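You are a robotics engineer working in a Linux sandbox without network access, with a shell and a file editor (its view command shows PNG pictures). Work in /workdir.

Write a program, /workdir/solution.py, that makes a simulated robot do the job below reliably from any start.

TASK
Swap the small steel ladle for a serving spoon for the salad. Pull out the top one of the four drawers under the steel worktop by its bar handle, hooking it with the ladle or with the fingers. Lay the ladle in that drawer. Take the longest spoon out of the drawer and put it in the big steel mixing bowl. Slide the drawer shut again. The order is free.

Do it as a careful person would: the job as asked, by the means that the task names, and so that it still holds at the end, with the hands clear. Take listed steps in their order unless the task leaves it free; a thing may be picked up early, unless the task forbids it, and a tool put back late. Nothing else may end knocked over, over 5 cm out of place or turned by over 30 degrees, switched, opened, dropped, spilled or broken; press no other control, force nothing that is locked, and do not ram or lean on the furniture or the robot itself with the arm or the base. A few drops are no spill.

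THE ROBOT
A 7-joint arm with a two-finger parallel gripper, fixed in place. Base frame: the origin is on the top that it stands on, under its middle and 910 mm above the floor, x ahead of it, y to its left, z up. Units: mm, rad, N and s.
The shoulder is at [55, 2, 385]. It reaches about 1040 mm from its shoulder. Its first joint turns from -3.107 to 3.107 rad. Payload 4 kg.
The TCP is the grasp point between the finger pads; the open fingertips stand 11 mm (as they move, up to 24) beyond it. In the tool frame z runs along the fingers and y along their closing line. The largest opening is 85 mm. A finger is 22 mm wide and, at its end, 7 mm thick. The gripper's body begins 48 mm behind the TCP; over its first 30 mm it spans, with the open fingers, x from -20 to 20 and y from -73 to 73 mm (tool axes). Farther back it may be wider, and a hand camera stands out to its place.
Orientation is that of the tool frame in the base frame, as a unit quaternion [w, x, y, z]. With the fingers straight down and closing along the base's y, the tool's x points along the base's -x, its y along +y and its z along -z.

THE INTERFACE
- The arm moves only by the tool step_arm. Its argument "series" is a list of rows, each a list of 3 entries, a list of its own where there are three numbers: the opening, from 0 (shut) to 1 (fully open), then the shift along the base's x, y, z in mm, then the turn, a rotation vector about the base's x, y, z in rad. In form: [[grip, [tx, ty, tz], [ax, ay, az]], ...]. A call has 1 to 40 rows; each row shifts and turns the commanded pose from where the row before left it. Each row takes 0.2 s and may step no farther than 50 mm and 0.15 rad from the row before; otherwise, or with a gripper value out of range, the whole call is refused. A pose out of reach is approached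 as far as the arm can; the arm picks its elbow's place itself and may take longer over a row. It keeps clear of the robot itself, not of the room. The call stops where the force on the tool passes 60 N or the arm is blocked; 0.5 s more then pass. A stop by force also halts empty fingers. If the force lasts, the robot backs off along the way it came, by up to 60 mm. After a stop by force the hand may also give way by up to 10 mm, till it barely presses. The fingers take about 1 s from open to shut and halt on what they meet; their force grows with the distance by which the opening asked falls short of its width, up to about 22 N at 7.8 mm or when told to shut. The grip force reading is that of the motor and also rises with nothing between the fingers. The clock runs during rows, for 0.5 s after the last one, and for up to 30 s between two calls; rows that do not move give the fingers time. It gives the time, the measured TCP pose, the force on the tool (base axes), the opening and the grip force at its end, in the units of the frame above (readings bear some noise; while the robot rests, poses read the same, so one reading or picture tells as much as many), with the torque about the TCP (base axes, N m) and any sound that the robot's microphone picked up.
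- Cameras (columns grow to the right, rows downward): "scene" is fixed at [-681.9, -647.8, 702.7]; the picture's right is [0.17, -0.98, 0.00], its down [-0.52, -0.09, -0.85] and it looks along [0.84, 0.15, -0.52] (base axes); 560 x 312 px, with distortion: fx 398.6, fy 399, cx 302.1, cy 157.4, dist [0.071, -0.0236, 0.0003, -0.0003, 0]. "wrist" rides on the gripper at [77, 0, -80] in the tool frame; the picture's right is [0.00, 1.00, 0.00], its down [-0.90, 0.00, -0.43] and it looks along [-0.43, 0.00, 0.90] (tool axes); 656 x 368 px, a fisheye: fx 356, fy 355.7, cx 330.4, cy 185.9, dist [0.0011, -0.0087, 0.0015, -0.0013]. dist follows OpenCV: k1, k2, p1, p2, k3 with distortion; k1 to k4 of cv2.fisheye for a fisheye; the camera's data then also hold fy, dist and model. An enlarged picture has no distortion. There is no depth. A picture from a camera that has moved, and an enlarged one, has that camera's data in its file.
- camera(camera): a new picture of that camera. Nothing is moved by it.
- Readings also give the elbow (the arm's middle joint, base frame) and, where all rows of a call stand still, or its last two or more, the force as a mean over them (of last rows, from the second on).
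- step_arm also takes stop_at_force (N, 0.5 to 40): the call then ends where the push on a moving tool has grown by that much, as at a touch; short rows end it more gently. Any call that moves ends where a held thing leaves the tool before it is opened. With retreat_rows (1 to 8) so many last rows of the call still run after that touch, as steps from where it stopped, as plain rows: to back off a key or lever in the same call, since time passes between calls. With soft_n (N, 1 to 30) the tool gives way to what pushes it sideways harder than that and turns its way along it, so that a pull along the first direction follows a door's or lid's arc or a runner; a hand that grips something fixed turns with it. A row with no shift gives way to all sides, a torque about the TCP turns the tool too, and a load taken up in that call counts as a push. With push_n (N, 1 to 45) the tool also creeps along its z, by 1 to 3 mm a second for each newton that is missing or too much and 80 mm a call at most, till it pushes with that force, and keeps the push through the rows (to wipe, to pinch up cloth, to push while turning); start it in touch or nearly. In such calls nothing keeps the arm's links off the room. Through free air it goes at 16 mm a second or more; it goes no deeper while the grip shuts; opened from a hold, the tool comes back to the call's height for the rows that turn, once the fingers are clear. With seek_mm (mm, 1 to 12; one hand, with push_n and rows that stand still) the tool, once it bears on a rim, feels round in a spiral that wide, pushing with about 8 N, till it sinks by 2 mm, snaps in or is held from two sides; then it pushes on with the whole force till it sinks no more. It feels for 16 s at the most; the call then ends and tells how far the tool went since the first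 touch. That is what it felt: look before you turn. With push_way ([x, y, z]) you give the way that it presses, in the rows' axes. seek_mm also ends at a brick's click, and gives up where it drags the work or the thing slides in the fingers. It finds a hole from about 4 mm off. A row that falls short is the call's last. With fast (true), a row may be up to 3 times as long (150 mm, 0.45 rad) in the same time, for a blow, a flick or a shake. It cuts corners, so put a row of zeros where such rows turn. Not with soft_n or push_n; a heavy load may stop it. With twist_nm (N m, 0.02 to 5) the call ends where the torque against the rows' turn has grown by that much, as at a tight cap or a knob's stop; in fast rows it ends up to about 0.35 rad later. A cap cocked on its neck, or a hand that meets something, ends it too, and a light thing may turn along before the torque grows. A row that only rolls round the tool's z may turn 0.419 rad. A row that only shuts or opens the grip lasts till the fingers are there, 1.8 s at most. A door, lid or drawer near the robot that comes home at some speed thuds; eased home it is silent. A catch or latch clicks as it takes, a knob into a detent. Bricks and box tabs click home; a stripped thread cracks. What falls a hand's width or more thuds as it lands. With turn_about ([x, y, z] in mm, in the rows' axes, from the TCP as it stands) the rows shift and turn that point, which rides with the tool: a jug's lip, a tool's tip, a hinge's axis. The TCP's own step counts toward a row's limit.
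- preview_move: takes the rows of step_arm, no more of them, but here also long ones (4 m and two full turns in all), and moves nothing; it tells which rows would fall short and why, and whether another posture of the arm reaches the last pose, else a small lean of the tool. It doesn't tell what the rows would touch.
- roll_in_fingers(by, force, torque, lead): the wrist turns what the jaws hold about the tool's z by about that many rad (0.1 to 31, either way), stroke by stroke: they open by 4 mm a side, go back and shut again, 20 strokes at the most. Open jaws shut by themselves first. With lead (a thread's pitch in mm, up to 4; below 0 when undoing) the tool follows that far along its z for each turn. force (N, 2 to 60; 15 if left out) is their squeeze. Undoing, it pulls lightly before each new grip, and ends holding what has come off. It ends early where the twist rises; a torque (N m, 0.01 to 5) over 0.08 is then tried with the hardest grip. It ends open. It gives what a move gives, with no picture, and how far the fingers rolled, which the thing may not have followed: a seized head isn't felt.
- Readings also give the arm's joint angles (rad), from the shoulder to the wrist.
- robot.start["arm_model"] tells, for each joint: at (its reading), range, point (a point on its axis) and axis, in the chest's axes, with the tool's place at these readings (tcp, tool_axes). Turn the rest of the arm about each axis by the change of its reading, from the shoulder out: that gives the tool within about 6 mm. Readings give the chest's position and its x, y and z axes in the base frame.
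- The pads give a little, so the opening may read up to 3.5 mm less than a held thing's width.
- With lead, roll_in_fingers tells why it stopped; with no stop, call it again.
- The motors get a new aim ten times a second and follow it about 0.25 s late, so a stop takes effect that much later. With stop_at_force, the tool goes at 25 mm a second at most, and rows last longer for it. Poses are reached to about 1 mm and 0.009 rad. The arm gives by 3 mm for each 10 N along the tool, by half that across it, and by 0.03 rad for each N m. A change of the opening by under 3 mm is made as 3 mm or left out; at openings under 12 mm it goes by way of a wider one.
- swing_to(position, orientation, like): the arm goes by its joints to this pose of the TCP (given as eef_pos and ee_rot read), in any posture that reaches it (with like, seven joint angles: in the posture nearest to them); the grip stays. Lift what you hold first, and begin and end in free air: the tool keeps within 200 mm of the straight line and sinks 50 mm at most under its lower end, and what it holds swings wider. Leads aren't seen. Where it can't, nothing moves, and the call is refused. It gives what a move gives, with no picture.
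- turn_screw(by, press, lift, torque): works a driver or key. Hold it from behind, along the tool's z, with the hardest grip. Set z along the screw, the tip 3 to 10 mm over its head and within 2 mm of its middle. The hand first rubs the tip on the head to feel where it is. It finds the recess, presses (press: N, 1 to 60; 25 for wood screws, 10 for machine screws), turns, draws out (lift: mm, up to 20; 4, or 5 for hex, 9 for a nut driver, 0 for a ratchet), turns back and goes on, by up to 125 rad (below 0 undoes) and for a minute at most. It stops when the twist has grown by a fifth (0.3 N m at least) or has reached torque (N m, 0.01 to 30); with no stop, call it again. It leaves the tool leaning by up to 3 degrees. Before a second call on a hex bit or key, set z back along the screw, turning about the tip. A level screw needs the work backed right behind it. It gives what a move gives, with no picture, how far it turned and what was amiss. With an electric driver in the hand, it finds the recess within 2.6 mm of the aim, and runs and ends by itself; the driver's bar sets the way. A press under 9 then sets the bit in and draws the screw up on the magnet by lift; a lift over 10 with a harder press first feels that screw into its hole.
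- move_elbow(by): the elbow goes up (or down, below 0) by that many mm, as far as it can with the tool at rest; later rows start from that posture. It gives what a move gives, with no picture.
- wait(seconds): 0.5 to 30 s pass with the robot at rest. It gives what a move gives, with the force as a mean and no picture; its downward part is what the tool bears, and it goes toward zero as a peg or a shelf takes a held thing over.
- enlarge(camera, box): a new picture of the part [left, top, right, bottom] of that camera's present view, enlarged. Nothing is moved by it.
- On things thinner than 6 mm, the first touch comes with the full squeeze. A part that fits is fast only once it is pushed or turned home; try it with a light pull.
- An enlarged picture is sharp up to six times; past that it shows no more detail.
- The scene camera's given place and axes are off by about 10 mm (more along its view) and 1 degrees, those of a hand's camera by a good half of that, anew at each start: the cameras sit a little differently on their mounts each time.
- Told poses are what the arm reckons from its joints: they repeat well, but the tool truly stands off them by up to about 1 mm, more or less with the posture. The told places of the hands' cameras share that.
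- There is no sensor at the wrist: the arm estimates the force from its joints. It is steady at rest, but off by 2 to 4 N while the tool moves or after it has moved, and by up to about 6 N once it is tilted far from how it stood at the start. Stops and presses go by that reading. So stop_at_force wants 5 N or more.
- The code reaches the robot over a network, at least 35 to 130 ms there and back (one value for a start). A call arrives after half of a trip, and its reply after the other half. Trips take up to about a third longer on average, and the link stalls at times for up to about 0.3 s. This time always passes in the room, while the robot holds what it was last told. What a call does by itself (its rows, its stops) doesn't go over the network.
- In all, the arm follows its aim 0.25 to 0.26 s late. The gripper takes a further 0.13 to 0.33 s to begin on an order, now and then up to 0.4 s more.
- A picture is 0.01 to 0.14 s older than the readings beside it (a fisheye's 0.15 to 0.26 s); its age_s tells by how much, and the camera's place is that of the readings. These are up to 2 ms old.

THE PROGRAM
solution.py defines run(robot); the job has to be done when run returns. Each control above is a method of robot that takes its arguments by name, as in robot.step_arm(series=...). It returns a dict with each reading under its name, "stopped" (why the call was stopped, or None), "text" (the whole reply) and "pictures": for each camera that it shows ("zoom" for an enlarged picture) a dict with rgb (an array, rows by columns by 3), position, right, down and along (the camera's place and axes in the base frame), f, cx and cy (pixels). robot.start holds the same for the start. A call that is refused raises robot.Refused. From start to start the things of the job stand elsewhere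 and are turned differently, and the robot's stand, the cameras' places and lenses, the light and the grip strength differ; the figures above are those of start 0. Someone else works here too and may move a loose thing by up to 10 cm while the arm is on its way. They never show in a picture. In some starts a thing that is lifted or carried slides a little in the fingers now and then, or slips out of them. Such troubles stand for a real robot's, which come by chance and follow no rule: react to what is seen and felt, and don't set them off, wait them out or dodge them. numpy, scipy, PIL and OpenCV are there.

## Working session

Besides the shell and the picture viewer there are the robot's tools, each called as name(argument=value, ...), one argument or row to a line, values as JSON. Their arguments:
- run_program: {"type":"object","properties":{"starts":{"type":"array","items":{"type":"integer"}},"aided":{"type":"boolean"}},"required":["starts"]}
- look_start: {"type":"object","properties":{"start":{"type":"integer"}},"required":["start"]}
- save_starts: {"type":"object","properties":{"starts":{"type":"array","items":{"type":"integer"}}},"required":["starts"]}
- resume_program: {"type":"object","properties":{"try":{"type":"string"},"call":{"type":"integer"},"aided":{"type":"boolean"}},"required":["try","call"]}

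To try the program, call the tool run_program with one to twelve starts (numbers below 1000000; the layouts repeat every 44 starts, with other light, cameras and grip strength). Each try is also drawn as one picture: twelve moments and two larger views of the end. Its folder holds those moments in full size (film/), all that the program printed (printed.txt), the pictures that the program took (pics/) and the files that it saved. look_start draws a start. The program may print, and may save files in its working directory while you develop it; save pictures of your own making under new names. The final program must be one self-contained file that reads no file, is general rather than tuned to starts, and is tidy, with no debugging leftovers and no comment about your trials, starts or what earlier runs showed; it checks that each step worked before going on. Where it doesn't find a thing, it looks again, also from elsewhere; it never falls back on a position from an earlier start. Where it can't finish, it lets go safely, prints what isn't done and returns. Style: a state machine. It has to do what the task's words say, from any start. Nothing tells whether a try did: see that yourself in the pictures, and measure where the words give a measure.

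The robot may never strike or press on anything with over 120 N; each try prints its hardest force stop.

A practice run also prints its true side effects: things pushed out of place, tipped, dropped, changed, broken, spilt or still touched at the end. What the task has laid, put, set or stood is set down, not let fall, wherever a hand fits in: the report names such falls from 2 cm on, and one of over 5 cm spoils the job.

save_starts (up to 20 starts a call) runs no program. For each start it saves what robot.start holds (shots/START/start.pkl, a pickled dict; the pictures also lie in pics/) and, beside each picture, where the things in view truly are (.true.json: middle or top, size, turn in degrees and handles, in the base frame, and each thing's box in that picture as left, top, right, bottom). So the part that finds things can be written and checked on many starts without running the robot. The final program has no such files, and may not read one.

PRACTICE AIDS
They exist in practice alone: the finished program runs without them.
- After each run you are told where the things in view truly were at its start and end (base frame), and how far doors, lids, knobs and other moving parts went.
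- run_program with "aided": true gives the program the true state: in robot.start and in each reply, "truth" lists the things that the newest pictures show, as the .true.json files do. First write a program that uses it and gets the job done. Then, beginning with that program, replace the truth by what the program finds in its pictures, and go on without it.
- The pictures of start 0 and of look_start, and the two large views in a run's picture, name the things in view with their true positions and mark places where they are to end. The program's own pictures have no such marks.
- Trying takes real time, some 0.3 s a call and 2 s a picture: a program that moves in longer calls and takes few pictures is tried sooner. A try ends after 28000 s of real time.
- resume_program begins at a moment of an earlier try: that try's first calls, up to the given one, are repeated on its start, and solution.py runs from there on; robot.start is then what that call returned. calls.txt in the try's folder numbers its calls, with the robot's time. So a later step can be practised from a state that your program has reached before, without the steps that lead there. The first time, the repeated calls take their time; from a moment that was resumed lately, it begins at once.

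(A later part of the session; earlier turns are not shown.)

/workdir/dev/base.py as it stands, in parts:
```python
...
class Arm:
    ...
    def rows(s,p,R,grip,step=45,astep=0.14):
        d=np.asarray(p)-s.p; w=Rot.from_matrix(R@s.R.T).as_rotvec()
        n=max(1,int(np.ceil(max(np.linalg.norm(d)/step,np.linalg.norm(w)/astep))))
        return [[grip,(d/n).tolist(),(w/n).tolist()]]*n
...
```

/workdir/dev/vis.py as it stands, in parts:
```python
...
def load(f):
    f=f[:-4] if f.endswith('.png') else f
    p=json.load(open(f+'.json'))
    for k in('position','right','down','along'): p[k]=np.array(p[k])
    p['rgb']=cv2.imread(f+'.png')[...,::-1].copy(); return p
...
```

View /workdir/dev/m.png

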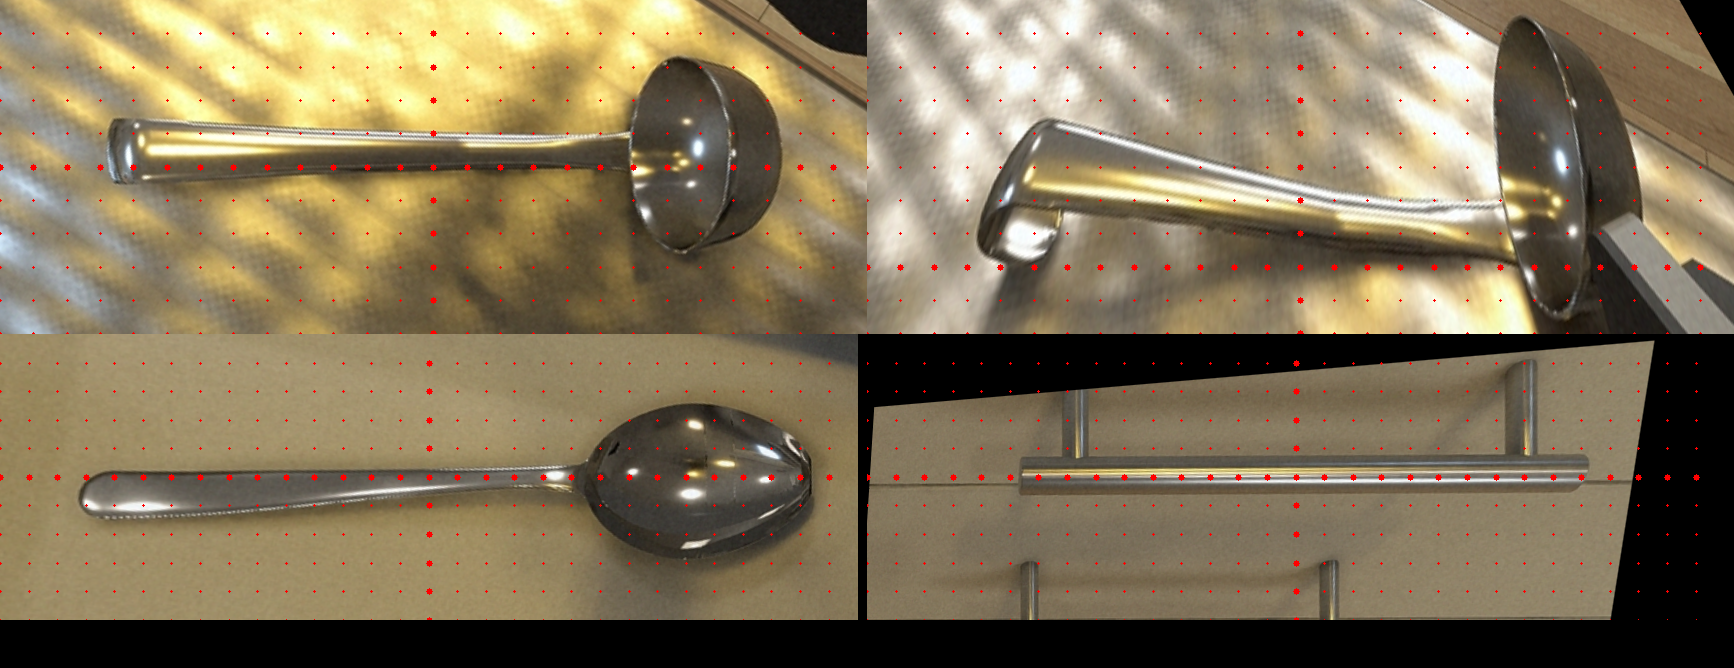

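```bash
cd /workdir && cat > dev/p_motion.py <<'E'
import itertools

import cv2
import numpy as np
from scipy import ndimage, optimize
from scipy.spatial.transform import Rotation

UP = np.array([0.0, 0.0, 1.0])
FULL_OPENING = 85.0
CAMERA_PLACE = np.array([77.0, 0.0, -80.0])
CAMERA_AXES = np.array([[0.0, -0.9025, -0.4307], [1.0, 0.0, 0.0], [0.0, -0.4307, 0.9025]])


class Trouble(Exception):
    """A step did not work."""


# ---------------------------------------------------------------- geometry

def unit(v):
    v = np.asarray(v, float)
    return v / np.linalg.norm(v)


def level(v):
    """The horizontal unit vector under v."""
    return unit([v[0], v[1], 0.0])


def heading(angle):
    return np.array([np.cos(angle), np.sin(angle), 0.0])


def turn(axis, angle):
    return Rotation.from_rotvec(unit(axis) * angle).as_matrix()


def axes_from(z, x):
    """Right-handed axes with this z, and with x as near as it can be to the given one."""
    z = unit(z)
    x = unit(x - z * np.dot(x, z))
    return np.column_stack([x, np.cross(z, x), z])


def camera_pose(eye, along, top):
    """The tool pose that puts the hand camera at eye, with the picture's top towards top."""
    along = unit(along)
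    down = unit(along * np.dot(top, along) - top)
    R = np.column_stack([np.cross(down, along), down, along]) @ CAMERA_AXES.T
    return eye - R @ CAMERA_PLACE, R


class Frame:
    """The counter's frame: x to the right along its edge, y into it, z up."""

    def __init__(self, origin, inward):
        self.origin = np.array([origin[0], origin[1], 0.0])
        self.y = level(inward)
        self.x = np.cross(self.y, UP)
        self.axes = np.column_stack([self.x, self.y, UP])

    def at(self, x, y, z):
        return self.origin + self.axes @ np.array([x, y, z], float)

    def local(self, points):
        return (np.asarray(points, float) - self.origin) @ self.axes


# ---------------------------------------------------------------- the hand's shape

def tip_reach(opening):
    """How far the fingertips stand beyond the TCP."""
    return 24.0 - 13.0 * (opening / FULL_OPENING) ** 2


def hand_balls(p, R, opening):
    """Centres and radii of balls that outline fingers, gripper, camera and wrist."""
    half, tip = opening / 2, tip_reach(opening)
    share = opening / FULL_OPENING
    finger = [(8, half + 3.5, tip - 3.5, 3.5), (8, half + 5, tip - 20, 5), (15, half + 8, tip - 45, 6),
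              (6, half + 25, tip - 51, 7), (4, half / 2 + 41, -47 - 17 * share, 7),
              (4, 56 + 6 * share, -64 - 23 * share, 7), (0, 20, -85, 25)]
    balls = [(sx * x, sy * y, z, r) for x, y, z, r in finger for sx in (-1, 1) for sy in (-1, 1)]
    balls += [(0, 0, -115, 40), (0, 0, -160, 46), (0, 0, -210, 46), (0, 0, -260, 48),
              (0, 0, -310, 52), (72, 0, -95, 25)]
    balls = np.array(balls, float)
    return p + balls[:, :3] @ R.T, balls[:, 3]


def box_distance(points, low, high):
    beyond = np.maximum(np.asarray(low) - points, points - np.asarray(high))
    return np.linalg.norm(np.maximum(beyond, 0), axis=1) + np.minimum(beyond.max(axis=1), 0)


def segment_distance(points, a, b):
    share = np.clip((points - a) @ (b - a) / np.dot(b - a, b - a), 0, 1)
    return np.linalg.norm(points - a - share[:, None] * (b - a), axis=1)


# ---------------------------------------------------------------- the arm

class Arm:
    """Moves the tool and keeps the newest readings."""

    def __init__(self, robot):
        self.robot = robot
        model = robot.start["arm_model"]
        points = np.array(model["point"])
        self.shoulder = np.array([*points[0, :2], points[1, 2]]) + robot.start["chest position"]
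        self.upper = np.linalg.norm(points[3] - points[1])
        self.fore = np.linalg.norm(points[5] - points[3])
        self.hand = np.linalg.norm(np.array(model["tcp"]) - points[5])
        self.limits = np.array(model["range"])
        self.grip = min(robot.start["opening"] / FULL_OPENING, 1.0)
        self.note(robot.start)

    def note(self, reply):
        w, x, y, z = reply["ee_rot"]
        self.p = np.array(reply["eef_pos"], float)
        self.R = Rotation.from_quat([x, y, z, w]).as_matrix()
        self.joints = np.array(reply["joint angles"])
        self.opening = reply["opening"]
        self.force = np.array(reply["ft_force"])
        self.stopped = reply["stopped"]
        return reply

    def posture(self, p, R, spare=10.0):
        """Joint angles that reach the pose with the elbow up, or None."""
        wrist = p - self.hand * R[:, 2] - self.shoulder
        distance = np.linalg.norm(wrist)
        if not 290 < distance < self.upper + self.fore - spare or np.hypot(*wrist[:2]) < 150:
            return None
        bend = np.arccos((distance ** 2 - self.upper ** 2 - self.fore ** 2) / (2 * self.upper * self.fore))
        swing = np.arctan2(wrist[1], wrist[0])
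        lean = (np.arctan2(np.hypot(*wrist[:2]), wrist[2])
                - np.arctan2(self.fore * np.sin(bend), self.upper + self.fore * np.cos(bend)))
        rest = (turn(UP, swing) @ turn([0, 1, 0], lean + bend)).T @ R @ np.diag([-1.0, -1.0, 1.0])
        joints = np.array([swing, lean, 0.0, bend, -np.arctan2(rest[1, 2], rest[0, 2]),
                           np.arccos(np.clip(rest[2, 2], -1, 1)), -np.arctan2(rest[2, 1], -rest[2, 0])])
        within = np.all(joints > self.limits[:, 0] + 0.1) and np.all(joints < self.limits[:, 1] - 0.1)
        return joints if within and joints[5] > 0.25 and abs(joints[4]) < 2.4 else None

    def reaches(self, *poses):
        """Whether all these poses can be reached one after another without the wrist unwinding."""
        postures = [self.posture(p, R) for p, R in poses]
        return (all(q is not None for q in postures)
                and all(np.abs(a - b).max() < 1.5 for a, b in zip(postures, postures[1:])))

    def tool_axes(self, joints):
        R = np.eye(3)
        for axis, angle in zip([UP, (0, 1, 0), -UP, (0, 1, 0), -UP, (0, 1, 0), -UP], joints):
            R = R @ turn(axis, angle)
        return R @ np.diag([-1.0, -1.0, 1.0])

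    def follow(self, poses, step=40.0, **options):
        """Goes through the poses on straight lines; True if nothing stopped it."""
        rows, (p0, R0) = [], (self.p, self.R)
        for p, R in poses:
            shift, spin = p - p0, Rotation.from_matrix(R @ R0.T).as_rotvec()
            count = int(max(np.linalg.norm(shift) / step, np.linalg.norm(spin) / min(0.13, step / 200))) + 1
            rows += [[self.grip, (shift / count).tolist(), (spin / count).tolist()]] * count
            p0, R0 = p, R
        for first in range(0, len(rows), 40):
            self.note(self.robot.step_arm(series=rows[first:first + 40], **options))
            if self.stopped:
                return False
        return True

    def miss(self, p, R):
        """How far the tool is off a pose, with a turn counted at 100 mm a radian."""
        return np.linalg.norm(self.p - p) + 100 * Rotation.from_matrix(R @ self.R.T).magnitude()

    def line(self, p, R=None, step=40.0):
        """A straight move through free air."""
        R = self.R if R is None else R
        for _ in range(2):
            if self.follow([(p, R)], step) and self.miss(p, R) < 6:
                return
            if self.stopped and "force" in self.stopped:
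                break
        raise Trouble(f"the arm fell short of its aim ({self.stopped or 'out of reach'})")

    def travel(self, p, R):
        """A long straight move through free air; the wrist turns the way that its joints allow."""
        goal = self.posture(p, R, spare=2.0)
        if goal is None:
            raise Trouble("a pose is out of reach")
        poses = [(self.p + s * (p - self.p), self.tool_axes(self.joints + s * (goal - self.joints)))
                 for s in np.linspace(0, 1, 2 + int(np.abs(goal - self.joints).max() / 0.4))[1:-1]]
        if not self.follow(poses + [(p, R)]) and "force" in self.stopped:
            raise Trouble("the arm met something on its way")
        if self.miss(p, R) > 6 or np.abs(self.joints - goal).max() > 0.6:
            x, y, z, w = Rotation.from_matrix(R).as_quat()
            self.note(self.robot.swing_to(position=p.tolist(), orientation=[w, x, y, z], like=goal.tolist()))
        if self.miss(p, R) > 6:
            self.line(p, R)

    def set_opening(self, opening):
        self.grip = float(np.clip(opening / FULL_OPENING, 0, 1))
        self.note(self.robot.step_arm(series=[[self.grip, [0, 0, 0], [0, 0, 0]]]))
        return self.opening
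E
cat > dev/p_plan.py <<'E'


# ---------------------------------------------------------------- planning

BOWL_RADIUS, BOWL_HEIGHT = 129.0, 125.0
BOWL_PROFILE = np.array([(0, 4), (55, 4), (80, 20), (100, 45), (114, 80), (123, 122), (130, 124)], float)
HANDLE_OPENING = 40.0
PICK_OPENING = 36.0


class Room:
    """What is known of the furniture and the things, and how clear of it all the hand is."""

    def __init__(self):
        self.frame = None           # its origin lies over the middle of the shut drawer's handle
        self.handle_height = None
        self.edge = None            # y of the worktop's edge
        self.floor = -150.0         # z of the drawer's floor
        self.pulled = 0.0
        self.bowl = None
        self.spoon_in_bowl = None   # the two ends of the spoon once it leans in the bowl

    def boxes(self):
        out, top = self.pulled, -42.0
        return [((-2000, self.edge, -40), (2000, 900, 0)),
                ((-2000, 33, -900), (2000, 900, -40)),
                ((-290, 33 - out, -190), (290, 68 - out, top)),
                ((-290, 33 - out, -190), (-254, 40, top)),
                ((254, 33 - out, -190), (290, 40, top))]

    def clearance(self, p, R, opening):
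        """The gap between the hand and the room; the fingertips may touch what things lie on."""
        centres, radii = hand_balls(p, R, opening)
        local = self.frame.local(centres)
        tips = radii < 5.5
        gaps = [box_distance(local, low, high) for low, high in self.boxes()]
        gaps[0] = np.where(tips & (local[:, 1] > self.edge), np.inf, gaps[0])
        gaps.append(np.where(tips | (local[:, 1] < 33 - self.pulled), np.inf, local[:, 2] - self.floor))
        if self.bowl is not None:
            section = np.column_stack([np.hypot(*(centres - self.bowl)[:, :2].T), centres[:, 2]])
            gaps += [segment_distance(section, a, b) for a, b in zip(BOWL_PROFILE, BOWL_PROFILE[1:])]
        if self.spoon_in_bowl is not None:
            gaps.append(segment_distance(centres, *self.spoon_in_bowl) - 15)
        return float((np.min(gaps, axis=0) - radii).min())


def handle_pose(room, side, lean, slope, pulled, camera_side):
    """The tool on the bar: slope turns it about the bar, lean tips it along the bar towards side."""
    frame = room.frame
    across = frame.y * np.sin(slope) - UP * np.cos(slope)
    z = frame.x * side * np.sin(lean) + across * np.cos(lean)
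    R = axes_from(z, frame.x * side * camera_side)
    return frame.at(-30 * side, -pulled, room.handle_height) - 6 * z, R


def plan_pull(arm, room, wanted=320.0):
    """Tool poses along the longest pull in reach; the hand rolls round the bar to gain reach."""
    side = np.sign(np.dot(room.frame.origin - arm.shoulder, room.frame.x))
    slopes, before, best = np.radians(np.arange(20, 76, 2.5)), room.pulled, []

    def least_slope(lean, pulled):
        room.pulled = pulled
        return next((s for s in slopes
                     if room.clearance(*handle_pose(room, side, lean, s, pulled, 1), HANDLE_OPENING) > 8), None)

    for lean in np.radians(np.arange(20, 56, 5)):
        first, last = least_slope(lean, 0.0), least_slope(lean, 200.0)
        path = []
        for pulled in np.arange(0, wanted + 1, 10) if first is not None else []:
            p, R = handle_pose(room, side, lean, np.interp(pulled, [60, 200], [first, last]), pulled, 1)
            if not arm.reaches((p, R), (p - 60 * R[:, 2], R)):
                break
            path.append((pulled, p, R))
        if len(path) > len(best):
            best = path
    room.pulled = before
    return best


def plan_grasp(arm, room, point, way, rest_height, prefer=None):
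    """The most upright grasp across a handle that runs along way, fingertips at rest_height."""
    across, options = np.cross(UP, way), []
    for pitch, roll, camera_side in itertools.product(np.arange(-44, 45, 4), np.arange(-36, 37, 4), (1, -1)):
        z = turn(way, np.radians(roll)) @ turn(across, np.radians(pitch)) @ -UP
        R = axes_from(z, way * camera_side)
        cost = abs(pitch) + 1.6 * abs(roll) + (25 if prefer not in (None, camera_side) else 0)
        options.append((cost - 4 * np.dot(R[:, 0], level(point)), R))
    for _, R in sorted(options, key=lambda option: option[0]):
        p = point - 12 * R[:, 2]
        if arm.posture(p, R) is None:
            continue
        lowest = min((c[:, 2] - r).min() for c, r in (hand_balls(p, R, w) for w in (PICK_OPENING, 8)))
        p = p + R[:, 2] * (rest_height + 2 - lowest) / R[2, 2]
        if (arm.reaches((p - 120 * R[:, 2], R), (p, R), (p + 100 * UP, R))
                and min(room.clearance(p - back * R[:, 2], R, PICK_OPENING) for back in (0, 40, 80, 120)) > 8):
            return p, R
    raise Trouble("no grasp is in reach")


def plan_view(arm, room, target, distance, tilts=(0, 12, 25, 38, 50)):
    """A tool pose from which the hand camera looks at target from as nearly above as it can."""
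    out = level(target - arm.shoulder)
    for tilt, spin in itertools.product(np.radians(tilts), np.radians([0, 45, -45, 90, -90, 135, -135])):
        for sign in (1, -1):
            along = out * np.sin(sign * tilt) - UP * np.cos(tilt)
            p, R = camera_pose(target - distance * along, along, turn(UP, spin) @ out)
            if arm.reaches((p, R)) and (room.edge is None or room.clearance(p, R, FULL_OPENING) > 20):
                return p, R
    raise Trouble("no viewpoint is in reach")
E
cat > dev/t_plan.py <<'E'
exec(open('dev/p_motion.py').read()); exec(open('dev/p_plan.py').read())
import pickle, json, time
class Rb: pass
for i in range(44):
    r=Rb(); r.start=pickle.load(open(f'shots/{i}/start.pkl','rb')); arm=Arm(r)
    T={}
    for c in('scene','wrist'):
        for t in json.load(open(f'shots/{i}/pics/000_{c}.true.json'))['things']: T[t['name']]=t
    d=T['top drawer']; room=Room(); room.frame=Frame(d['handles'][0],-np.array(d['axis'])); room.edge=12; room.handle_height=-113
    room.bowl=np.array(T['steel mixing bowl']['centre'])*[1,1,0]
    t0=time.time()
    path=plan_pull(arm,room); F=room.frame
    l=T['sauce ladle']; u=heading(np.radians(l['yaw'])); g=np.array(l['centre'])+u*15; g[2]=12
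    p,R=plan_grasp(arm,room,g,u,0)
    print(i,'fk',round(Rotation.from_matrix(arm.tool_axes(arm.joints)@arm.R.T).magnitude(),3),path[-1][0],np.round(path[0][2][:,2]@F.axes,2),np.round(path[-1][2][:,2]@F.axes,2),'| pitch %d roll %d'%(np.degrees(np.arcsin(R[:,2]@u)),np.degrees(np.arcsin(R[2,1]))),np.round(R.T@(g-p)),np.round(arm.posture(p,R),1),round(time.time()-t0,1))
E
python3 dev/t_plan.py
```

```text
0 fk 0.001 160.0 [ 0.82  0.53 -0.22] [ 0.82  0.53 -0.22] | pitch 0 roll 0 [ 0.  0. 14.] [-0.7  1.4  0.   0.6 -0.   1.2 -0. ] 0.3
1 fk 0.001 240.0 [ 0.82  0.53 -0.22] [ 0.82  0.53 -0.22] | pitch -20 roll -4 [-0. -0. 17.] [ 0.9  1.5  0.   0.4  0.3  1.  -1.2] 0.3
2 fk 0.001 240.0 [ 0.82  0.53 -0.22] [ 0.82  0.53 -0.22] | pitch 0 roll 0 [ 0.  0. 14.] [-0.   1.3  0.   0.9 -0.   1.   0.6] 0.3
3 fk 0.001 160.0 [ 0.82  0.53 -0.22] [ 0.82  0.53 -0.22] | pitch 0 roll 0 [ 0.  0. 14.] [-0.   1.4  0.   0.6 -0.   1.1 -1. ] 0.2
4 fk 0.002 120.0 [ 0.82  0.53 -0.22] [ 0.82  0.53 -0.22] | pitch -32 roll 0 [-0.  0. 18.] [-0.9  1.5  0.   0.5 -0.3  0.6  0.6] 0.2
5 fk 0.003 180.0 [ 0.82  0.53 -0.22] [ 0.82  0.53 -0.22] | pitch -4 roll 0 [-0.  0. 14.] [ 0.   1.5  0.   0.4  0.1  1.2 -1.3] 0.2
6 fk 0.001 210.0 [ 0.82  0.53 -0.22] [ 0.82  0.53 -0.22] | pitch -20 roll -4 [ 0. -0. 17.] [ 0.1  1.5  0.   0.4  0.3  1.  -1.1] 0.3
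7 fk 0.002 250.0 [-0.82  0.53 -0.22] [-0.82  0.53 -0.22] | pitch -12 roll 0 [ 0. -0. 15.] [-0.2  0.9  0.   2.1  0.1  0.3  0. ] 0.3
8 fk 0.002 180.0 [ 0.82  0.53 -0.22] [ 0.82  0.53 -0.22] | pitch 0 roll -28 [-0.  0. 22.] [-0.   1.4  0.   0.6 -0.1  0.7 -1.3] 0.2
9 fk 0.001 140.0 [ 0.82  0.53 -0.22] [ 0.82  0.53 -0.22] | pitch 23 roll 0 [-0. -0. 17.] [-0.8  1.5  0.   0.5  0.3  0.8 -0.6] 0.2
10 fk 0.001 210.0 [-0.82  0.53 -0.22] [-0.82  0.53 -0.22] | pitch -12 roll 0 [ 0.  0. 15.] [0.2 0.9 0.  2.1 0.1 0.3 0.1] 0.3
11 fk 0.001 210.0 [-0.82  0.53 -0.22] [-0.82  0.53 -0.22] | pitch 0 roll 0 [ 0.  0. 14.] [-0.   1.   0.   1.6 -0.   0.5 -0.9] 0.4
12 fk 0.002 250.0 [-0.82  0.53 -0.22] [-0.82  0.53 -0.22] | pitch 0 roll -4 [ 0.  0. 14.] [-0.2  0.9  0.   2.  -0.1  0.3  1.3] 0.4
13 fk 0.001 210.0 [ 0.82  0.53 -0.22] [ 0.82  0.53 -0.22] | pitch 20 roll 0 [ 0.  0. 16.] [-0.1  1.5  0.   0.5 -0.2  0.9  0.6] 0.3
14 fk 0.001 250.0 [-0.82  0.53 -0.22] [-0.82  0.53 -0.22] | pitch -8 roll 0 [ 0.  0. 15.] [-0.3  0.9  0.   2.  -0.1  0.3 -0.1] 0.3
15 fk 0.002 250.0 [-0.82  0.53 -0.22] [-0.82  0.53 -0.22] | pitch 0 roll 0 [ 0.  0. 14.] [-0.   1.   0.   1.8 -0.   0.4 -1.2] 0.3
16 fk 0.002 190.0 [ 0.82  0.53 -0.22] [ 0.82  0.53 -0.22] | pitch -20 roll 0 [-0.  0. 16.] [-1.   1.5  0.   0.4 -0.3  1.   1. ] 0.3
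17 fk 0.003 220.0 [ 0.82  0.53 -0.22] [ 0.82  0.53 -0.22] | pitch 0 roll 0 [ 0.  0. 14.] [ 0.8  1.4  0.   0.5 -0.   1.2 -0.9] 0.4
18 fk 0.002 120.0 [ 0.82  0.53 -0.22] [ 0.82  0.53 -0.22] | pitch 36 roll 0 [ 0.  0. 18.] [-0.9  1.5  0.   0.4 -0.6  0.8  1.1] 0.3
19 fk 0.001 210.0 [-0.82  0.53 -0.22] [-0.82  0.53 -0.22] | pitch 0 roll 0 [ 0.  0. 14.] [-0.2  1.   0.   1.7 -0.   0.4 -0.5] 0.3
20 fk 0.002 160.0 [ 0.82  0.53 -0.22] [ 0.82  0.53 -0.22] | pitch 8 roll 0 [ 0. -0. 15.] [ 0.1  1.4  0.   0.5  0.1  1.1 -0.8] 0.3
21 fk 0.002 240.0 [ 0.82  0.53 -0.22] [ 0.82  0.53 -0.22] | pitch -20 roll 0 [ 0.  0. 16.] [ 0.8  1.4  0.   0.5  0.1  0.8 -0.2] 0.4
22 fk 0.003 160.0 [ 0.82  0.53 -0.22] [ 0.82  0.53 -0.22] | pitch 0 roll -8 [ 0.  0. 15.] [ 0.9  1.4  0.   0.5 -0.   1.  -1.5] 0.3
23 fk 0.001 140.0 [ 0.82  0.53 -0.22] [ 0.82  0.53 -0.22] | pitch 0 roll 0 [ 0.  0. 14.] [-0.9  1.3  0.   0.8 -0.   1.   1.6] 0.3
24 fk 0.002 160.0 [-0.82  0.53 -0.22] [-0.82  0.53 -0.22] | pitch 0 roll 0 [ 0.  0. 14.] [ 0.7  1.   0.   1.7 -0.   0.4  0.1] 0.3
25 fk 0.001 210.0 [ 0.82  0.53 -0.22] [ 0.82  0.53 -0.22] | pitch -16 roll 0 [-0.  0. 16.] [-0.1  1.4  0.   0.6  0.   0.9 -0.1] 0.3
26 fk 0.002 210.0 [ 0.82  0.53 -0.22] [ 0.82  0.53 -0.22] | pitch 0 roll 0 [ 0.  0. 14.] [ 0.   1.4  0.   0.6 -0.   1.2 -1. ] 0.3
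27 fk 0.001 160.0 [ 0.82  0.53 -0.22] [ 0.82  0.53 -0.22] | pitch -16 roll 0 [-0.  0. 16.] [-0.8  1.4  0.   0.6  0.1  0.9 -0.5] 0.3
28 fk 0.002 220.0 [ 0.82  0.53 -0.22] [ 0.82  0.53 -0.22] | pitch 0 roll 36 [ 0.  0. 26.] [1.7 1.5 0.  0.5 0.4 0.6 0.9] 0.3
29 fk 0.003 210.0 [ 0.82  0.53 -0.22] [ 0.82  0.53 -0.22] | pitch -31 roll 15 [ 0.  0. 22.] [-0.1  1.5  0.   0.4 -0.4  0.6  1.1] 0.3
30 fk 0.002 310.0 [ 0.82  0.53 -0.22] [ 0.82  0.53 -0.22] | pitch 0 roll 0 [ 0.  0. 14.] [ 0.9  1.3  0.   0.9 -0.   1.   0.6] 0.3
31 fk 0.002 240.0 [ 0.82  0.53 -0.22] [ 0.82  0.53 -0.22] | pitch -8 roll 0 [ 0.  0. 15.] [ 0.8  1.4  0.   0.6  0.   1.  -0. ] 0.3
32 fk 0.001 120.0 [ 0.82  0.53 -0.22] [ 0.82  0.53 -0.22] | pitch 3 roll -12 [-0. -0. 17.] [-0.9  1.5  0.   0.4 -0.1  1.  -1. ] 0.2
33 fk 0.002 290.0 [ 0.82  0.53 -0.22] [ 0.82  0.53 -0.22] | pitch 4 roll 0 [-0.  0. 14.] [ 1.   1.4  0.   0.6 -0.   1.1  0.1] 0.3
34 fk 0.001 160.0 [ 0.82  0.53 -0.22] [ 0.82  0.53 -0.22] | pitch 4 roll 16 [-0.  0. 18.] [-0.8  1.5  0.   0.4  0.   1.   1.2] 0.3
35 fk 0.002 250.0 [-0.82  0.53 -0.22] [-0.82  0.53 -0.22] | pitch -4 roll 0 [-0.  0. 14.] [ 0.   0.9  0.   1.9 -0.   0.4 -0.2] 0.3
36 fk 0.001 210.0 [ 0.82  0.53 -0.22] [ 0.82  0.53 -0.22] | pitch 0 roll 0 [ 0.  0. 14.] [ 0.1  1.4  0.   0.7 -0.   1.1  0.6] 0.4
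37 fk 0.001 140.0 [ 0.82  0.53 -0.22] [ 0.82  0.53 -0.22] | pitch -40 roll -3 [ 0. -0. 19.] [ 0.2  1.6  0.   0.4  0.7  0.7 -1.2] 0.3
38 fk 0.001 140.0 [ 0.82  0.53 -0.22] [ 0.82  0.53 -0.22] | pitch -20 roll 0 [ 0.  0. 16.] [-1.   1.4  0.   0.5 -0.2  0.9  0.7] 0.3
39 fk 0.002 250.0 [-0.82  0.53 -0.22] [-0.82  0.53 -0.22] | pitch 20 roll -3 [-0.  0. 17.] [ 0.1  1.   0.   2.3  1.3  0.3 -0.2] 0.3
40 fk 0.001 210.0 [ 0.82  0.53 -0.22] [ 0.82  0.53 -0.22] | pitch -3 roll 12 [ 0.  0. 17.] [-0.   1.5  0.   0.4 -0.1  1.1  1.5] 0.3
41 fk 0.002 240.0 [ 0.82  0.53 -0.22] [ 0.82  0.53 -0.22] | pitch 0 roll 20 [ 0. -0. 19.] [0.9 1.5 0.  0.4 0.2 0.9 1.1] 0.3
42 fk 0.001 250.0 [-0.82  0.53 -0.22] [-0.82  0.53 -0.22] | pitch -4 roll 0 [-0.  0. 14.] [-0.2  0.9  0.   2.   0.1  0.3  0.3] 0.3
43 fk 0.001 240.0 [ 0.82  0.53 -0.22] [ 0.82  0.53 -0.22] | pitch -28 roll 0 [ 0.  0. 17.] [ 0.7  1.5  0.   0.4 -0.3  0.8  0.7] 0.3
```

```bash
cd /workdir && cat dev/p_motion.py dev/p_plan.py > solution.py; cat >> solution.py <<'E'
def run(robot):
    arm=Arm(robot)
    T={t['name']:t for t in robot.start['truth']}
    d=T['top drawer']; F=Frame(d['handles'][0],-np.array(d['axis']))
    def probe(name,start,end,R):
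        arm.line(F.at(*start),R)
        arm.follow([(F.at(*end),R)],step=2,stop_at_force=6)
        print(name,np.round(F.local(arm.p),1),arm.stopped,arm.force,arm.opening)
        arm.line(F.at(*start),R)
    Rv=axes_from(-UP,F.x)
    arm.travel(F.at(0,60,200),Rv)
    arm.set_opening(0); probe('top closed',(0,60,40),(0,60,10),Rv)
    arm.set_opening(36); probe('top 36',(0,60,40),(0,60,10),Rv)
    arm.set_opening(0)
    R=axes_from(-UP,-F.y)
    arm.travel(F.at(0,-25,60),R)
    probe('edge',(0,-25,14),(0,15,14),R)
    R=axes_from(F.y*.866-UP*.5,F.x)
    arm.line(F.at(0,-100,60)); arm.travel(F.at(-150,-60,-100),R)
    probe('panel',(-150,-15,-100),(-150,25,-100),R)
    z=unit(F.x*.5+F.y*.6-UP*.62); R=axes_from(z,F.x); g=F.at(-30,0,-113)-6*z
    arm.line(F.at(-150,-100,-50)); arm.travel(g-60*z,R); arm.set_opening(32); arm.line(g,R,10); print(arm.force, arm.set_opening(0), arm.force)
    arm.line(g-F.y*280,R,20); print(arm.force); arm.set_opening(32); arm.line(arm.p-50*z); arm.line(arm.p+UP*150); arm.set_opening(0)
    F=Frame(F.at(0,-280,0),F.y)
    arm.travel(F.at(-150,50,30),Rv)
    probe('panel top',(-150,45,0),(-150,45,-40),Rv)
    probe('inner top',(-150,68,0),(-150,68,-70),Rv)
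    arm.line(F.at(-150,150,30))
    probe('floor',(-150,150,-110),(-150,150,-140),Rv)
    arm.line(F.at(-150,150,30))
    arm.line(F.at(-257,150,30))
    probe('side top',(-257,150,0),(-257,150,-70),Rv)
    arm.line(F.at(-150,150,130))
    print(robot.camera(camera='wrist')['truth'])
E
```

```text
(no output)
```

run_program(
  starts=[30],
  aided=true,
)

```text
start 30: the program crashed; ended at 64 s after 31 calls; force stops 0; side effects: mixing bowl tipped; mixing bowl was pushed out of place; mixing bowl was dropped, not set down; picture: runs/007_start30/film.png
truly, at the start (base frame, mm): top drawer middle [229.0, 408.0, -131.0], slid to 0.0 (shut 0.0, open 475.0); sauce ladle middle [478.0, 498.0, 30.0], turned 87.0 degrees; steel mixing bowl middle [272.0, 276.0, 63.0], turned -140.0 degrees; toaster oven temperature dial middle [-1.0, 455.0, 192.0], turned to 0.0 degrees (shut 0.0, open 270.0); toaster oven timer dial middle [-1.0, 455.0, 94.0], turned to 0.0 degrees (shut 0.0, open 270.0); tongs middle [70.0, 496.0, 15.0], turned 136.0 degrees; toaster oven door middle [-167.0, 310.0, 143.0], turned to -0.0 degrees (shut 0.0, open 88.0)
truly, at the end (base frame, mm): top drawer middle [423.0, 214.0, -131.0], slid to 274.4 (shut 0.0, open 475.0); sauce ladle middle [478.0, 498.0, 30.0], turned 87.0 degrees; top drawer inside top [376.0, 261.0, -150.0], turned 45.0 degrees; serving spoon middle [541.0, 401.0, -139.0], turned 145.0 degrees; steel mixing bowl middle [438.0, 208.0, -827.0], turned 147.0 degrees; soup spoon middle [316.0, 204.0, -140.0], turned 137.0 degrees; fork middle [265.0, 164.0, -139.0], turned 135.0 degrees; soup spoon middle [356.0, 255.0, -140.0], turned 133.0 degrees
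truly, parts that move: top drawer slides from 0 (shut) to 475 (open) mm: 0 at the start, 0 to 274.4 on the way, 274.4 at the end; toaster oven temperature dial turns from 0 (shut) to 270 (open) degrees: 0 at the start, 0 to 0 on the way, 0 at the end; toaster oven timer dial turns from 0 (shut) to 270 (open) degrees: 0 at the start, 0 to 0 on the way, 0 at the end; toaster oven door turns from 0 (shut) to 88 (open) degrees: -0 at the start, -0 to -0 on the way, -0 at the end; second drawer slides from 0 (shut) to 475 (open) mm: 0 at the start, 0 to 0 on the way, 0 at the end; third drawer slides from 0 (shut) to 475 (open) mm: 0 at the start, 0 to 0 on the way, 0 at the end
top closed [-0.8 59.9 29.2] stopped in row 8: the force on the tool changed by as much as was asked; the commanded pose now lies on the row's line, as far along as the tool got [-0.3 -0.8  1.7] 0.0
top 36 [-0.1 60.8 29.3] stopped in row 8: the force on the tool changed by as much as was asked; the commanded pose now lies on the row's line, as far along as the tool got [1.3 2.  0.2] 36.0
edge [  1.1 -13.7  14.7] stopped in row 9: the force on the tool changed by as much as was asked; the commanded pose now lies on the row's line, as far along as the tool got [ 1.9  0.2 -1.2] 0.0
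panel [-150.    14.6  -99.9] stopped in row 18: the force on the tool changed by as much as was asked; the commanded pose now lies on the row's line, as far along as the tool got [-1.7 -1.4  0.6] 0.0
[0.4 0.8 0.2] 11.6 [ 1.6 -0.8  0.4]
[-0.2  3.4 -3.6]
Traceback (most recent call last):
  File "solution.py", line 335, in run
    arm.travel(F.at(-150,50,30),Rv)
    ~~~~~~~~~~^^^^^^^^^^^^^^^^^^^^^
  File "solution.py", line 187, in travel
    raise Trouble("a pose is out of reach")
<run_path>.Trouble: a pose is out of reach
```

```bash
cd /workdir && sed -i 's/F.at(0,60,200)/F.at(-20,50,200)/; s/(0,60,40),(0,60,10)/(-20,50,40),(-20,50,10)/g; s/arm.line(F.at(-150,-100,-50)); /arm.line(F.at(-150,-100,-50)); /; s/arm.line(g-F.y\*280,R,20)/arm.line(g-F.y*250,R,20)/; s/F.at(0,-280,0)/F.at(0,-250,0)/' solution.py && sed -i 's/    R=axes_from(-UP,-F.y)/    arm.line(F.at(0,-25,60)); R=axes_from(-UP,-F.y)/' solution.py && tail -32 solution.py | head -16
```

```text
    T={t['name']:t for t in robot.start['truth']}
    d=T['top drawer']; F=Frame(d['handles'][0],-np.array(d['axis']))
    def probe(name,start,end,R):
        arm.line(F.at(*start),R)
        arm.follow([(F.at(*end),R)],step=2,stop_at_force=6)
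        print(name,np.round(F.local(arm.p),1),arm.stopped,arm.force,arm.opening)
        arm.line(F.at(*start),R)
    Rv=axes_from(-UP,F.x)
    arm.travel(F.at(-20,50,200),Rv)
    arm.set_opening(0); probe('top closed',(-20,50,40),(-20,50,10),Rv)
    arm.set_opening(36); probe('top 36',(-20,50,40),(-20,50,10),Rv)
    arm.set_opening(0)
    arm.line(F.at(0,-25,60)); R=axes_from(-UP,-F.y)
    arm.travel(F.at(0,-25,60),R)
    probe('edge',(0,-25,14),(0,15,14),R)
    R=axes_from(F.y*.866-UP*.5,F.x)
```

run_program(
  starts=[25],
  aided=true,
)

```text
start 25: the program crashed; ended at 59 s after 28 calls; force stops 0; side effects: drawers drawer4 is still touched; picture: runs/008_start25/film.png
truly, at the start (base frame, mm): top drawer middle [650.0, 127.0, -131.0], slid to 0.0 (shut 0.0, open 475.0); sauce ladle middle [864.0, -55.0, 30.0], turned 173.0 degrees; steel mixing bowl middle [309.0, 130.0, 63.0], turned -177.0 degrees
truly, at the end (base frame, mm): top drawer middle [650.0, -103.0, -131.0], slid to 229.6 (shut 0.0, open 475.0); sauce ladle middle [864.0, -55.0, 30.0], turned 173.0 degrees; serving spoon middle [696.0, -48.0, -139.0], turned 90.0 degrees; steel mixing bowl middle [309.0, 130.0, 63.0], turned -177.0 degrees; soup spoon middle [568.0, -48.0, -140.0], turned 92.0 degrees; soup spoon middle [632.0, -40.0, -140.0], turned 88.0 degrees; fork middle [504.0, -40.0, -139.0], turned 90.0 degrees; honey dipper middle [760.0, -40.0, -138.0], turned 92.0 degrees; fork middle [440.0, -48.0, -139.0], turned 88.0 degrees
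truly, parts that move: top drawer slides from 0 (shut) to 475 (open) mm: 0 at the start, 0 to 229.6 on the way, 229.6 at the end; toaster oven temperature dial turns from 0 (shut) to 270 (open) degrees: 0 at the start, 0 to 0 on the way, 0 at the end; toaster oven timer dial turns from 0 (shut) to 270 (open) degrees: 0 at the start, 0 to 0 on the way, 0 at the end; second drawer slides from 0 (shut) to 475 (open) mm: 0 at the start, 0 to 0 on the way, 0 at the end; third drawer slides from 0 (shut) to 475 (open) mm: 0 at the start, 0 to 0 on the way, 0 at the end
top closed [-19.5  50.6  23.9] stopped in row 11: the force on the tool changed by as much as was asked; the commanded pose now lies on the row's line, as far along as the tool got [-1.   0.9  1.3] 0.0
top 36 [-20.   50.9  22.8] stopped in row 11: the force on the tool changed by as much as was asked; the commanded pose now lies on the row's line, as far along as the tool got [-1.   1.4  1.6] 36.0
edge [-0.7  7.1 14. ] stopped in row 21: the force on the tool changed by as much as was asked; the commanded pose now lies on the row's line, as far along as the tool got [-0.6  2.4  3.2] 0.0
panel [-149.9   15.2 -100. ] stopped in row 20: the force on the tool changed by as much as was asked; the commanded pose now lies on the row's line, as far along as the tool got [ 0.8 -0.1  2.2] 0.0
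[-0.4 -0.5  6.3] 11.5 [-1.3  0.4  7.8]
Traceback (most recent call last):
  File "solution.py", line 333, in run
    arm.line(g-F.y*250,R,20); print(arm.force); arm.set_opening(32); arm.line(arm.p-50*z); arm.line(arm.p+UP*150); arm.set_opening(0)
    ~~~~~~~~^^^^^^^^^^^^^^^^
  File "solution.py", line 181, in line
    raise Trouble(f"the arm fell short of its aim ({self.stopped or 'out of reach'})")
<run_path>.Trouble: the arm fell short of its aim (out of reach)
```

```bash
cd /workdir && python3 - <<'E'
import re
s=open('dev/p_plan.py').read()
s=s.replace("HANDLE_OPENING = 40.0","HANDLE_OPENING = 32.0")
s=s.replace("(-2000, 33, -900)","(-2000, 40, -900)").replace("33 - out","40 - out").replace("33 - self.pulled","40 - self.pulled")
s=s.replace("HANDLE_OPENING) > 8), None)","HANDLE_OPENING) > margin), None)").replace("def least_slope(lean, pulled):","def least_slope(lean, pulled, margin):").replace("least_slope(lean, 0.0), least_slope(lean, 200.0)","least_slope(lean, 0.0, 5), least_slope(lean, 200.0, 2)")
s=s.replace("wanted=320.0","wanted=400.0").replace("- 6 * z, R","- 8 * z, R")
open('dev/p_plan.py','w').write(s)
s=open('dev/t_plan.py').read().replace('edge=12','edge=18'); open('dev/t_plan.py','w').write(s)
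E
python3 dev/t_plan.py | cut -d'|' -f1 | cut -d' ' -f1,4- | paste - -
```

```text
0 300.0 [ 0.57  0.53 -0.63] [ 0.57  0.28 -0.77] 	1 390.0 [ 0.71  0.5  -0.5 ] [ 0.71  0.3  -0.64] 
2 380.0 [ 0.57  0.53 -0.63] [ 0.57  0.28 -0.77] 	3 300.0 [ 0.57  0.53 -0.63] [ 0.57  0.28 -0.77] 
4 270.0 [ 0.71  0.5  -0.5 ] [ 0.71  0.3  -0.64] 	5 320.0 [ 0.57  0.53 -0.63] [ 0.57  0.28 -0.77] 
6 350.0 [ 0.57  0.53 -0.63] [ 0.57  0.28 -0.77] 	7 400.0 [-0.5   0.56 -0.66] [-0.5   0.3  -0.81] 
8 320.0 [ 0.57  0.53 -0.63] [ 0.57  0.28 -0.77] 	9 280.0 [ 0.57  0.53 -0.63] [ 0.57  0.28 -0.77] 
10 350.0 [-0.57  0.53 -0.63] [-0.57  0.28 -0.77] 	11 350.0 [-0.57  0.53 -0.63] [-0.57  0.28 -0.77] 
12 400.0 [-0.5   0.56 -0.66] [-0.5   0.3  -0.81] 	13 350.0 [ 0.57  0.53 -0.63] [ 0.57  0.28 -0.77] 
14 400.0 [-0.5   0.56 -0.66] [-0.5   0.3  -0.81] 	15 400.0 [-0.5   0.56 -0.66] [-0.5   0.3  -0.81] 
16 330.0 [ 0.57  0.53 -0.63] [ 0.57  0.28 -0.77] 	17 370.0 [ 0.57  0.53 -0.63] [ 0.57  0.28 -0.77] 
18 270.0 [ 0.71  0.5  -0.5 ] [ 0.71  0.3  -0.64] 	19 350.0 [-0.57  0.53 -0.63] [-0.57  0.28 -0.77] 
20 300.0 [ 0.57  0.53 -0.63] [ 0.57  0.28 -0.77] 	21 390.0 [ 0.64  0.52 -0.56] [ 0.64  0.29 -0.71] 
22 300.0 [ 0.64  0.52 -0.56] [ 0.64  0.29 -0.71] 	23 280.0 [ 0.57  0.53 -0.63] [ 0.57  0.28 -0.77] 
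24 300.0 [-0.57  0.53 -0.63] [-0.57  0.28 -0.77] 	25 350.0 [ 0.57  0.53 -0.63] [ 0.57  0.28 -0.77] 
26 350.0 [ 0.57  0.53 -0.63] [ 0.57  0.28 -0.77] 	27 300.0 [ 0.57  0.53 -0.63] [ 0.57  0.28 -0.77] 
28 360.0 [ 0.57  0.53 -0.63] [ 0.57  0.28 -0.77] 	29 350.0 [ 0.57  0.53 -0.63] [ 0.57  0.28 -0.77] 
30 400.0 [ 0.34  0.57 -0.75] [ 0.34  0.32 -0.88] 	31 390.0 [ 0.71  0.5  -0.5 ] [ 0.71  0.3  -0.64] 
32 270.0 [ 0.71  0.5  -0.5 ] [ 0.71  0.3  -0.64] 	33 400.0 [ 0.34  0.57 -0.75] [ 0.34  0.32 -0.88] 
34 300.0 [ 0.57  0.53 -0.63] [ 0.57  0.28 -0.77] 	35 400.0 [-0.5   0.56 -0.66] [-0.5   0.3  -0.81] 
36 350.0 [ 0.57  0.53 -0.63] [ 0.57  0.28 -0.77] 	37 290.0 [ 0.82  0.44 -0.37] [ 0.82  0.29 -0.5 ] 
38 280.0 [ 0.57  0.53 -0.63] [ 0.57  0.28 -0.77] 	39 400.0 [-0.5   0.56 -0.66] [-0.5   0.3  -0.81] 
40 350.0 [ 0.57  0.53 -0.63] [ 0.57  0.28 -0.77] 	41 390.0 [ 0.71  0.5  -0.5 ] [ 0.71  0.3  -0.64] 
42 400.0 [-0.5   0.56 -0.66] [-0.5   0.3  -0.81] 	43 390.0 [ 0.71  0.5  -0.5 ] [ 0.71  0.3  -0.64] 
```

```bash
cd /workdir && cat > dev/collect.py <<'E'
import json
def run(robot):
    arm=Arm(robot); log=[]
    T={t['name']:t for t in robot.start['truth']}
    d=T['top drawer']; room=Room(); F=room.frame=Frame(d['handles'][0],-np.array(d['axis'])); room.edge=18; room.handle_height=-113
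    room.bowl=np.array(T['steel mixing bowl']['centre'])*[1,1,0]
    def shot(tag,box=None):
        o=robot.enlarge(camera='wrist',box=box) if box else robot.camera(camera='wrist')
        log.append(dict(tag=tag+('z' if box else ''),truth=o['truth'],p=arm.p.tolist(),R=arm.R.tolist(),opening=arm.opening,q=arm.joints.tolist()))
        json.dump(dict(start=robot.start['truth'],log=log,room=dict(pulled=room.pulled)),open('log.json','w'))
    MID=[146,0,514,368]; TOP=[206,0,454,248]
    def both(tag): shot(tag); shot(tag,MID)
    def view(target,alongs,dist,tops):
        for al in alongs:
            for top in tops:
                p,R=camera_pose(target-dist*unit(al),al,top)
                if arm.reaches((p,R)) and room.clearance(p,R,85)>20:
                    arm.travel(p,R); return True
        print('no view',F.local(target))
    sc=robot.start['pictures']['scene']; aim=sc['position']-sc['along']*sc['position'][2]/sc['along'][2]; a0=np.arctan2(aim[1],aim[0])
    sh=arm.shoulder*[1,1,0]
    for k,da in enumerate((-0.45,0,0.45)):
        p,R=camera_pose(sh+heading(a0+da)*380+UP*600,-UP,heading(a0+da))
        if k==0:
            x,y,z,w=Rotation.from_matrix(R).as_quat()
            arm.note(robot.swing_to(position=p.tolist(),orientation=[w,x,y,z],like=arm.posture(p,R).tolist()))
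        else: arm.travel(p,R)
        both('survey%d'%k)
    side=np.sign(F.origin@F.x); bx=F.local([0,0,0])[0]
    arm.travel(*plan_view(arm,room,room.bowl+UP*125,380)); both('bowl')
    arm.travel(*plan_view(arm,room,F.at(170,150,0),450)); both('ladlefar')
    l=T['sauce ladle']; u=heading(np.radians(l['yaw'])); c=np.array(l['centre'])*[1,1,0]+UP*18
    p,R=plan_grasp(arm,room,c+u*15-UP*6,u,0)
    eye=c-270*(R@CAMERA_AXES)[:,2]; ph=eye-R@CAMERA_PLACE
    if not arm.reaches((ph,R)): print('hover out of reach'); ph=p-170*R[:,2]
    arm.travel(ph,R); both('ladle')
    arm.line(arm.p+UP*(260-arm.p[2]))
    gx=bx+side*520
    view(F.at(gx,0,-113),[F.y*.38-UP*.92],400,[-F.y]); both('frontB')
    view(F.at(gx,0,-160),[F.y*.72-UP*.69,F.y*.72-UP*.69+F.x*side*.2,F.y*.72-UP*.69+F.x*side*.4],430,[-F.y]); both('frontA')
    view(F.at(0,0,-113),[F.y*.8-UP*.6+F.x*side*k for k in(0,.2,.4,.6,.8,1.)],330,[-F.y]); both('nearA')
    view(F.at(0,0,-113),[F.y*.34-UP*.94+F.x*side*k for k in(0,.2,.4,.6,.8,1.)],330,[-F.y]); both('nearB')
    path=plan_pull(arm,room); _,p,R=path[0]
    arm.travel(p-110*R[:,2],R); both('pre'); arm.set_opening(32)
    arm.line(p-25*R[:,2],R); arm.follow([(p,R)],step=4,stop_at_force=12); f0=arm.force; st=arm.stopped
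    arm.set_opening(0); print('grip',st,arm.opening,F.axes.T@f0,F.axes.T@arm.force)
    fs=[]
    for a,b in((1,4),(4,12),(12,22),(22,99)):
        ok=arm.follow([(p,R) for _,p,R in path[a:b]],step=20); fs.append(np.round(F.axes.T@arm.force).tolist())
    room.pulled=path[-1][0]; print('pull',room.pulled,ok,fs,arm.opening,round(arm.miss(*path[-1][1:]),1),arm.joints)
    arm.set_opening(32); arm.line(arm.p-60*arm.R[:,2]); arm.line(arm.p+UP*200+F.y*40); arm.set_opening(85)
    P=room.pulled
    arm.travel(*plan_view(arm,room,F.at(0,(68-P+18)/2,-150),500)); both('drawer')
    for nm,s in(('obl45',1.0),('obl58',1.6)):
        if view(F.at(0,300-P,-150),[F.y*s-UP+F.x*side*k for k in np.arange(0,2,.2)],520,[-F.y,-F.y+F.x*side]): both(nm)
    p,R=path[-1][1:]
    arm.travel(p-60*R[:,2]+UP*120,R); arm.set_opening(32); arm.line(p-60*R[:,2],R); arm.line(p,R,10); arm.set_opening(0); print('regrip',arm.opening,F.axes.T@arm.force)
    arm.follow([(p,R) for _,p,R in path[:2:-1]],step=20); f=arm.force
    arm.follow([(path[0][1]+F.y*10,path[0][2])],step=4,stop_at_force=20); print('shut',arm.stopped,F.local(arm.p)-F.local(path[0][1]),F.axes.T@f,F.axes.T@arm.force,arm.opening)
    arm.set_opening(32); arm.line(arm.p-80*arm.R[:,2])
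E
cat dev/p_motion.py dev/p_plan.py dev/collect.py > solution.py
```

```text
(no output)
```

run_program(
  starts=[4,7],
  aided=true,
)

```text
start 4: the program crashed; ended at 0 s after 1 calls; force stops 0; side effects: none; picture: runs/009_start4/film.png
truly, at the start (base frame, mm): top drawer middle [585.0, -405.0, -131.0], slid to 0.0 (shut 0.0, open 475.0); sauce ladle middle [639.0, -664.0, 30.0], turned 148.0 degrees; steel mixing bowl middle [431.0, -375.0, 63.0], turned -45.0 degrees
truly, at the end (base frame, mm): top drawer middle [585.0, -405.0, -131.0], slid to 0.0 (shut 0.0, open 475.0); sauce ladle middle [639.0, -664.0, 30.0], turned 148.0 degrees; steel mixing bowl middle [431.0, -375.0, 63.0], turned -45.0 degrees
truly, parts that move: top drawer slides from 0 (shut) to 475 (open) mm: 0 at the start, 0 to 0 on the way, 0 at the end
Traceback (most recent call last):
  File "solution.py", line 336, in run
    arm.note(robot.swing_to(position=p.tolist(),orientation=[w,x,y,z],like=arm.posture(p,R).tolist()))
             ~~~~~~~~~~~~~~^^^^^^^^^^^^^^^^^^^^^^^^^^^^^^^^^^^^^^^^^^^^^^^^^^^^^^^^^^^^^^^^^^^^^^^^^^
Refused: it found no way there; nothing moved

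start 7: the program ran to its end; ended at 98 s after 67 calls; force stops 0; side effects: none; picture: runs/009_start7/film.png
truly, at the start (base frame, mm): top drawer middle [550.0, -127.0, -131.0], slid to 0.0 (shut 0.0, open 475.0); sauce ladle middle [335.0, -55.0, 30.0], turned -4.0 degrees; steel mixing bowl middle [917.0, -69.0, 63.0], turned 99.0 degrees; toaster oven temperature dial middle [678.0, -323.0, 192.0], turned to 0.0 degrees (shut 0.0, open 270.0); toaster oven timer dial middle [678.0, -323.0, 94.0], turned to 0.0 degrees (shut 0.0, open 270.0); tongs middle [600.0, -301.0, 15.0], turned -89.0 degrees; honey bread middle [288.0, -299.0, 27.0]; large plate middle [292.0, -299.0, 23.0], turned 180.0 degrees; foil sheet middle [290.0, -303.0, 18.0], its own corners [[348.0, -241.0, 19.0], [228.0, -243.0, 18.0], [230.0, -361.0, 19.0], [353.0, -363.0, 20.0]], 100% lying open; chopping board middle [306.0, -297.0, 6.0], turned 180.0 degrees
truly, at the end (base frame, mm): top drawer middle [550.0, -127.0, -131.0], slid to 0.0 (shut 0.0, open 475.0); sauce ladle middle [335.0, -55.0, 30.0], turned -4.0 degrees; serving spoon middle [504.0, -239.0, -139.0], turned -90.0 degrees; steel mixing bowl middle [917.0, -69.0, 63.0], turned 99.0 degrees; second drawer middle [550.0, -127.0, -275.0], slid to 0.0 (shut 0.0, open 475.0); honey dipper middle [440.0, -246.0, -138.0], turned -88.0 degrees
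truly, parts that move: top drawer slides from 0 (shut) to 475 (open) mm: 0 at the start, 0 to 401.7 on the way, 0 at the end; toaster oven temperature dial turns from 0 (shut) to 270 (open) degrees: 0 at the start, 0 to 0 on the way, 0 at the end; toaster oven timer dial turns from 0 (shut) to 270 (open) degrees: 0 at the start, 0 to 0 on the way, 0 at the end; toaster oven door turns from 0 (shut) to 88 (open) degrees: -0 at the start, -0 to -0 on the way, -0 at the end; second drawer slides from 0 (shut) to 475 (open) mm: 0 at the start, 0 to 0 on the way, 0 at the end; third drawer slides from 0 (shut) to 475 (open) mm: 0 at the start, 0 to 0 on the way, 0 at the end
grip None 11.6 [ 0.4  0.2 -1.3] [ 0.6 -0.3 -2.2]
pull 400.0 True [[-0.0, 27.0, 0.0], [3.0, 6.0, 0.0], [3.0, 5.0, 3.0], [0.0, 3.0, 2.0]] 11.6 2.4 [ 1.073  1.773 -0.264  0.333  0.956  1.227 -1.365]
regrip 11.6 [ 1.1  0.6 -0.2]
shut None [ 1.1         0.75336319 -0.70731159] [ 2.7 -3.3 -2.4] [  6.4 -13.   -1.5] 11.6
```

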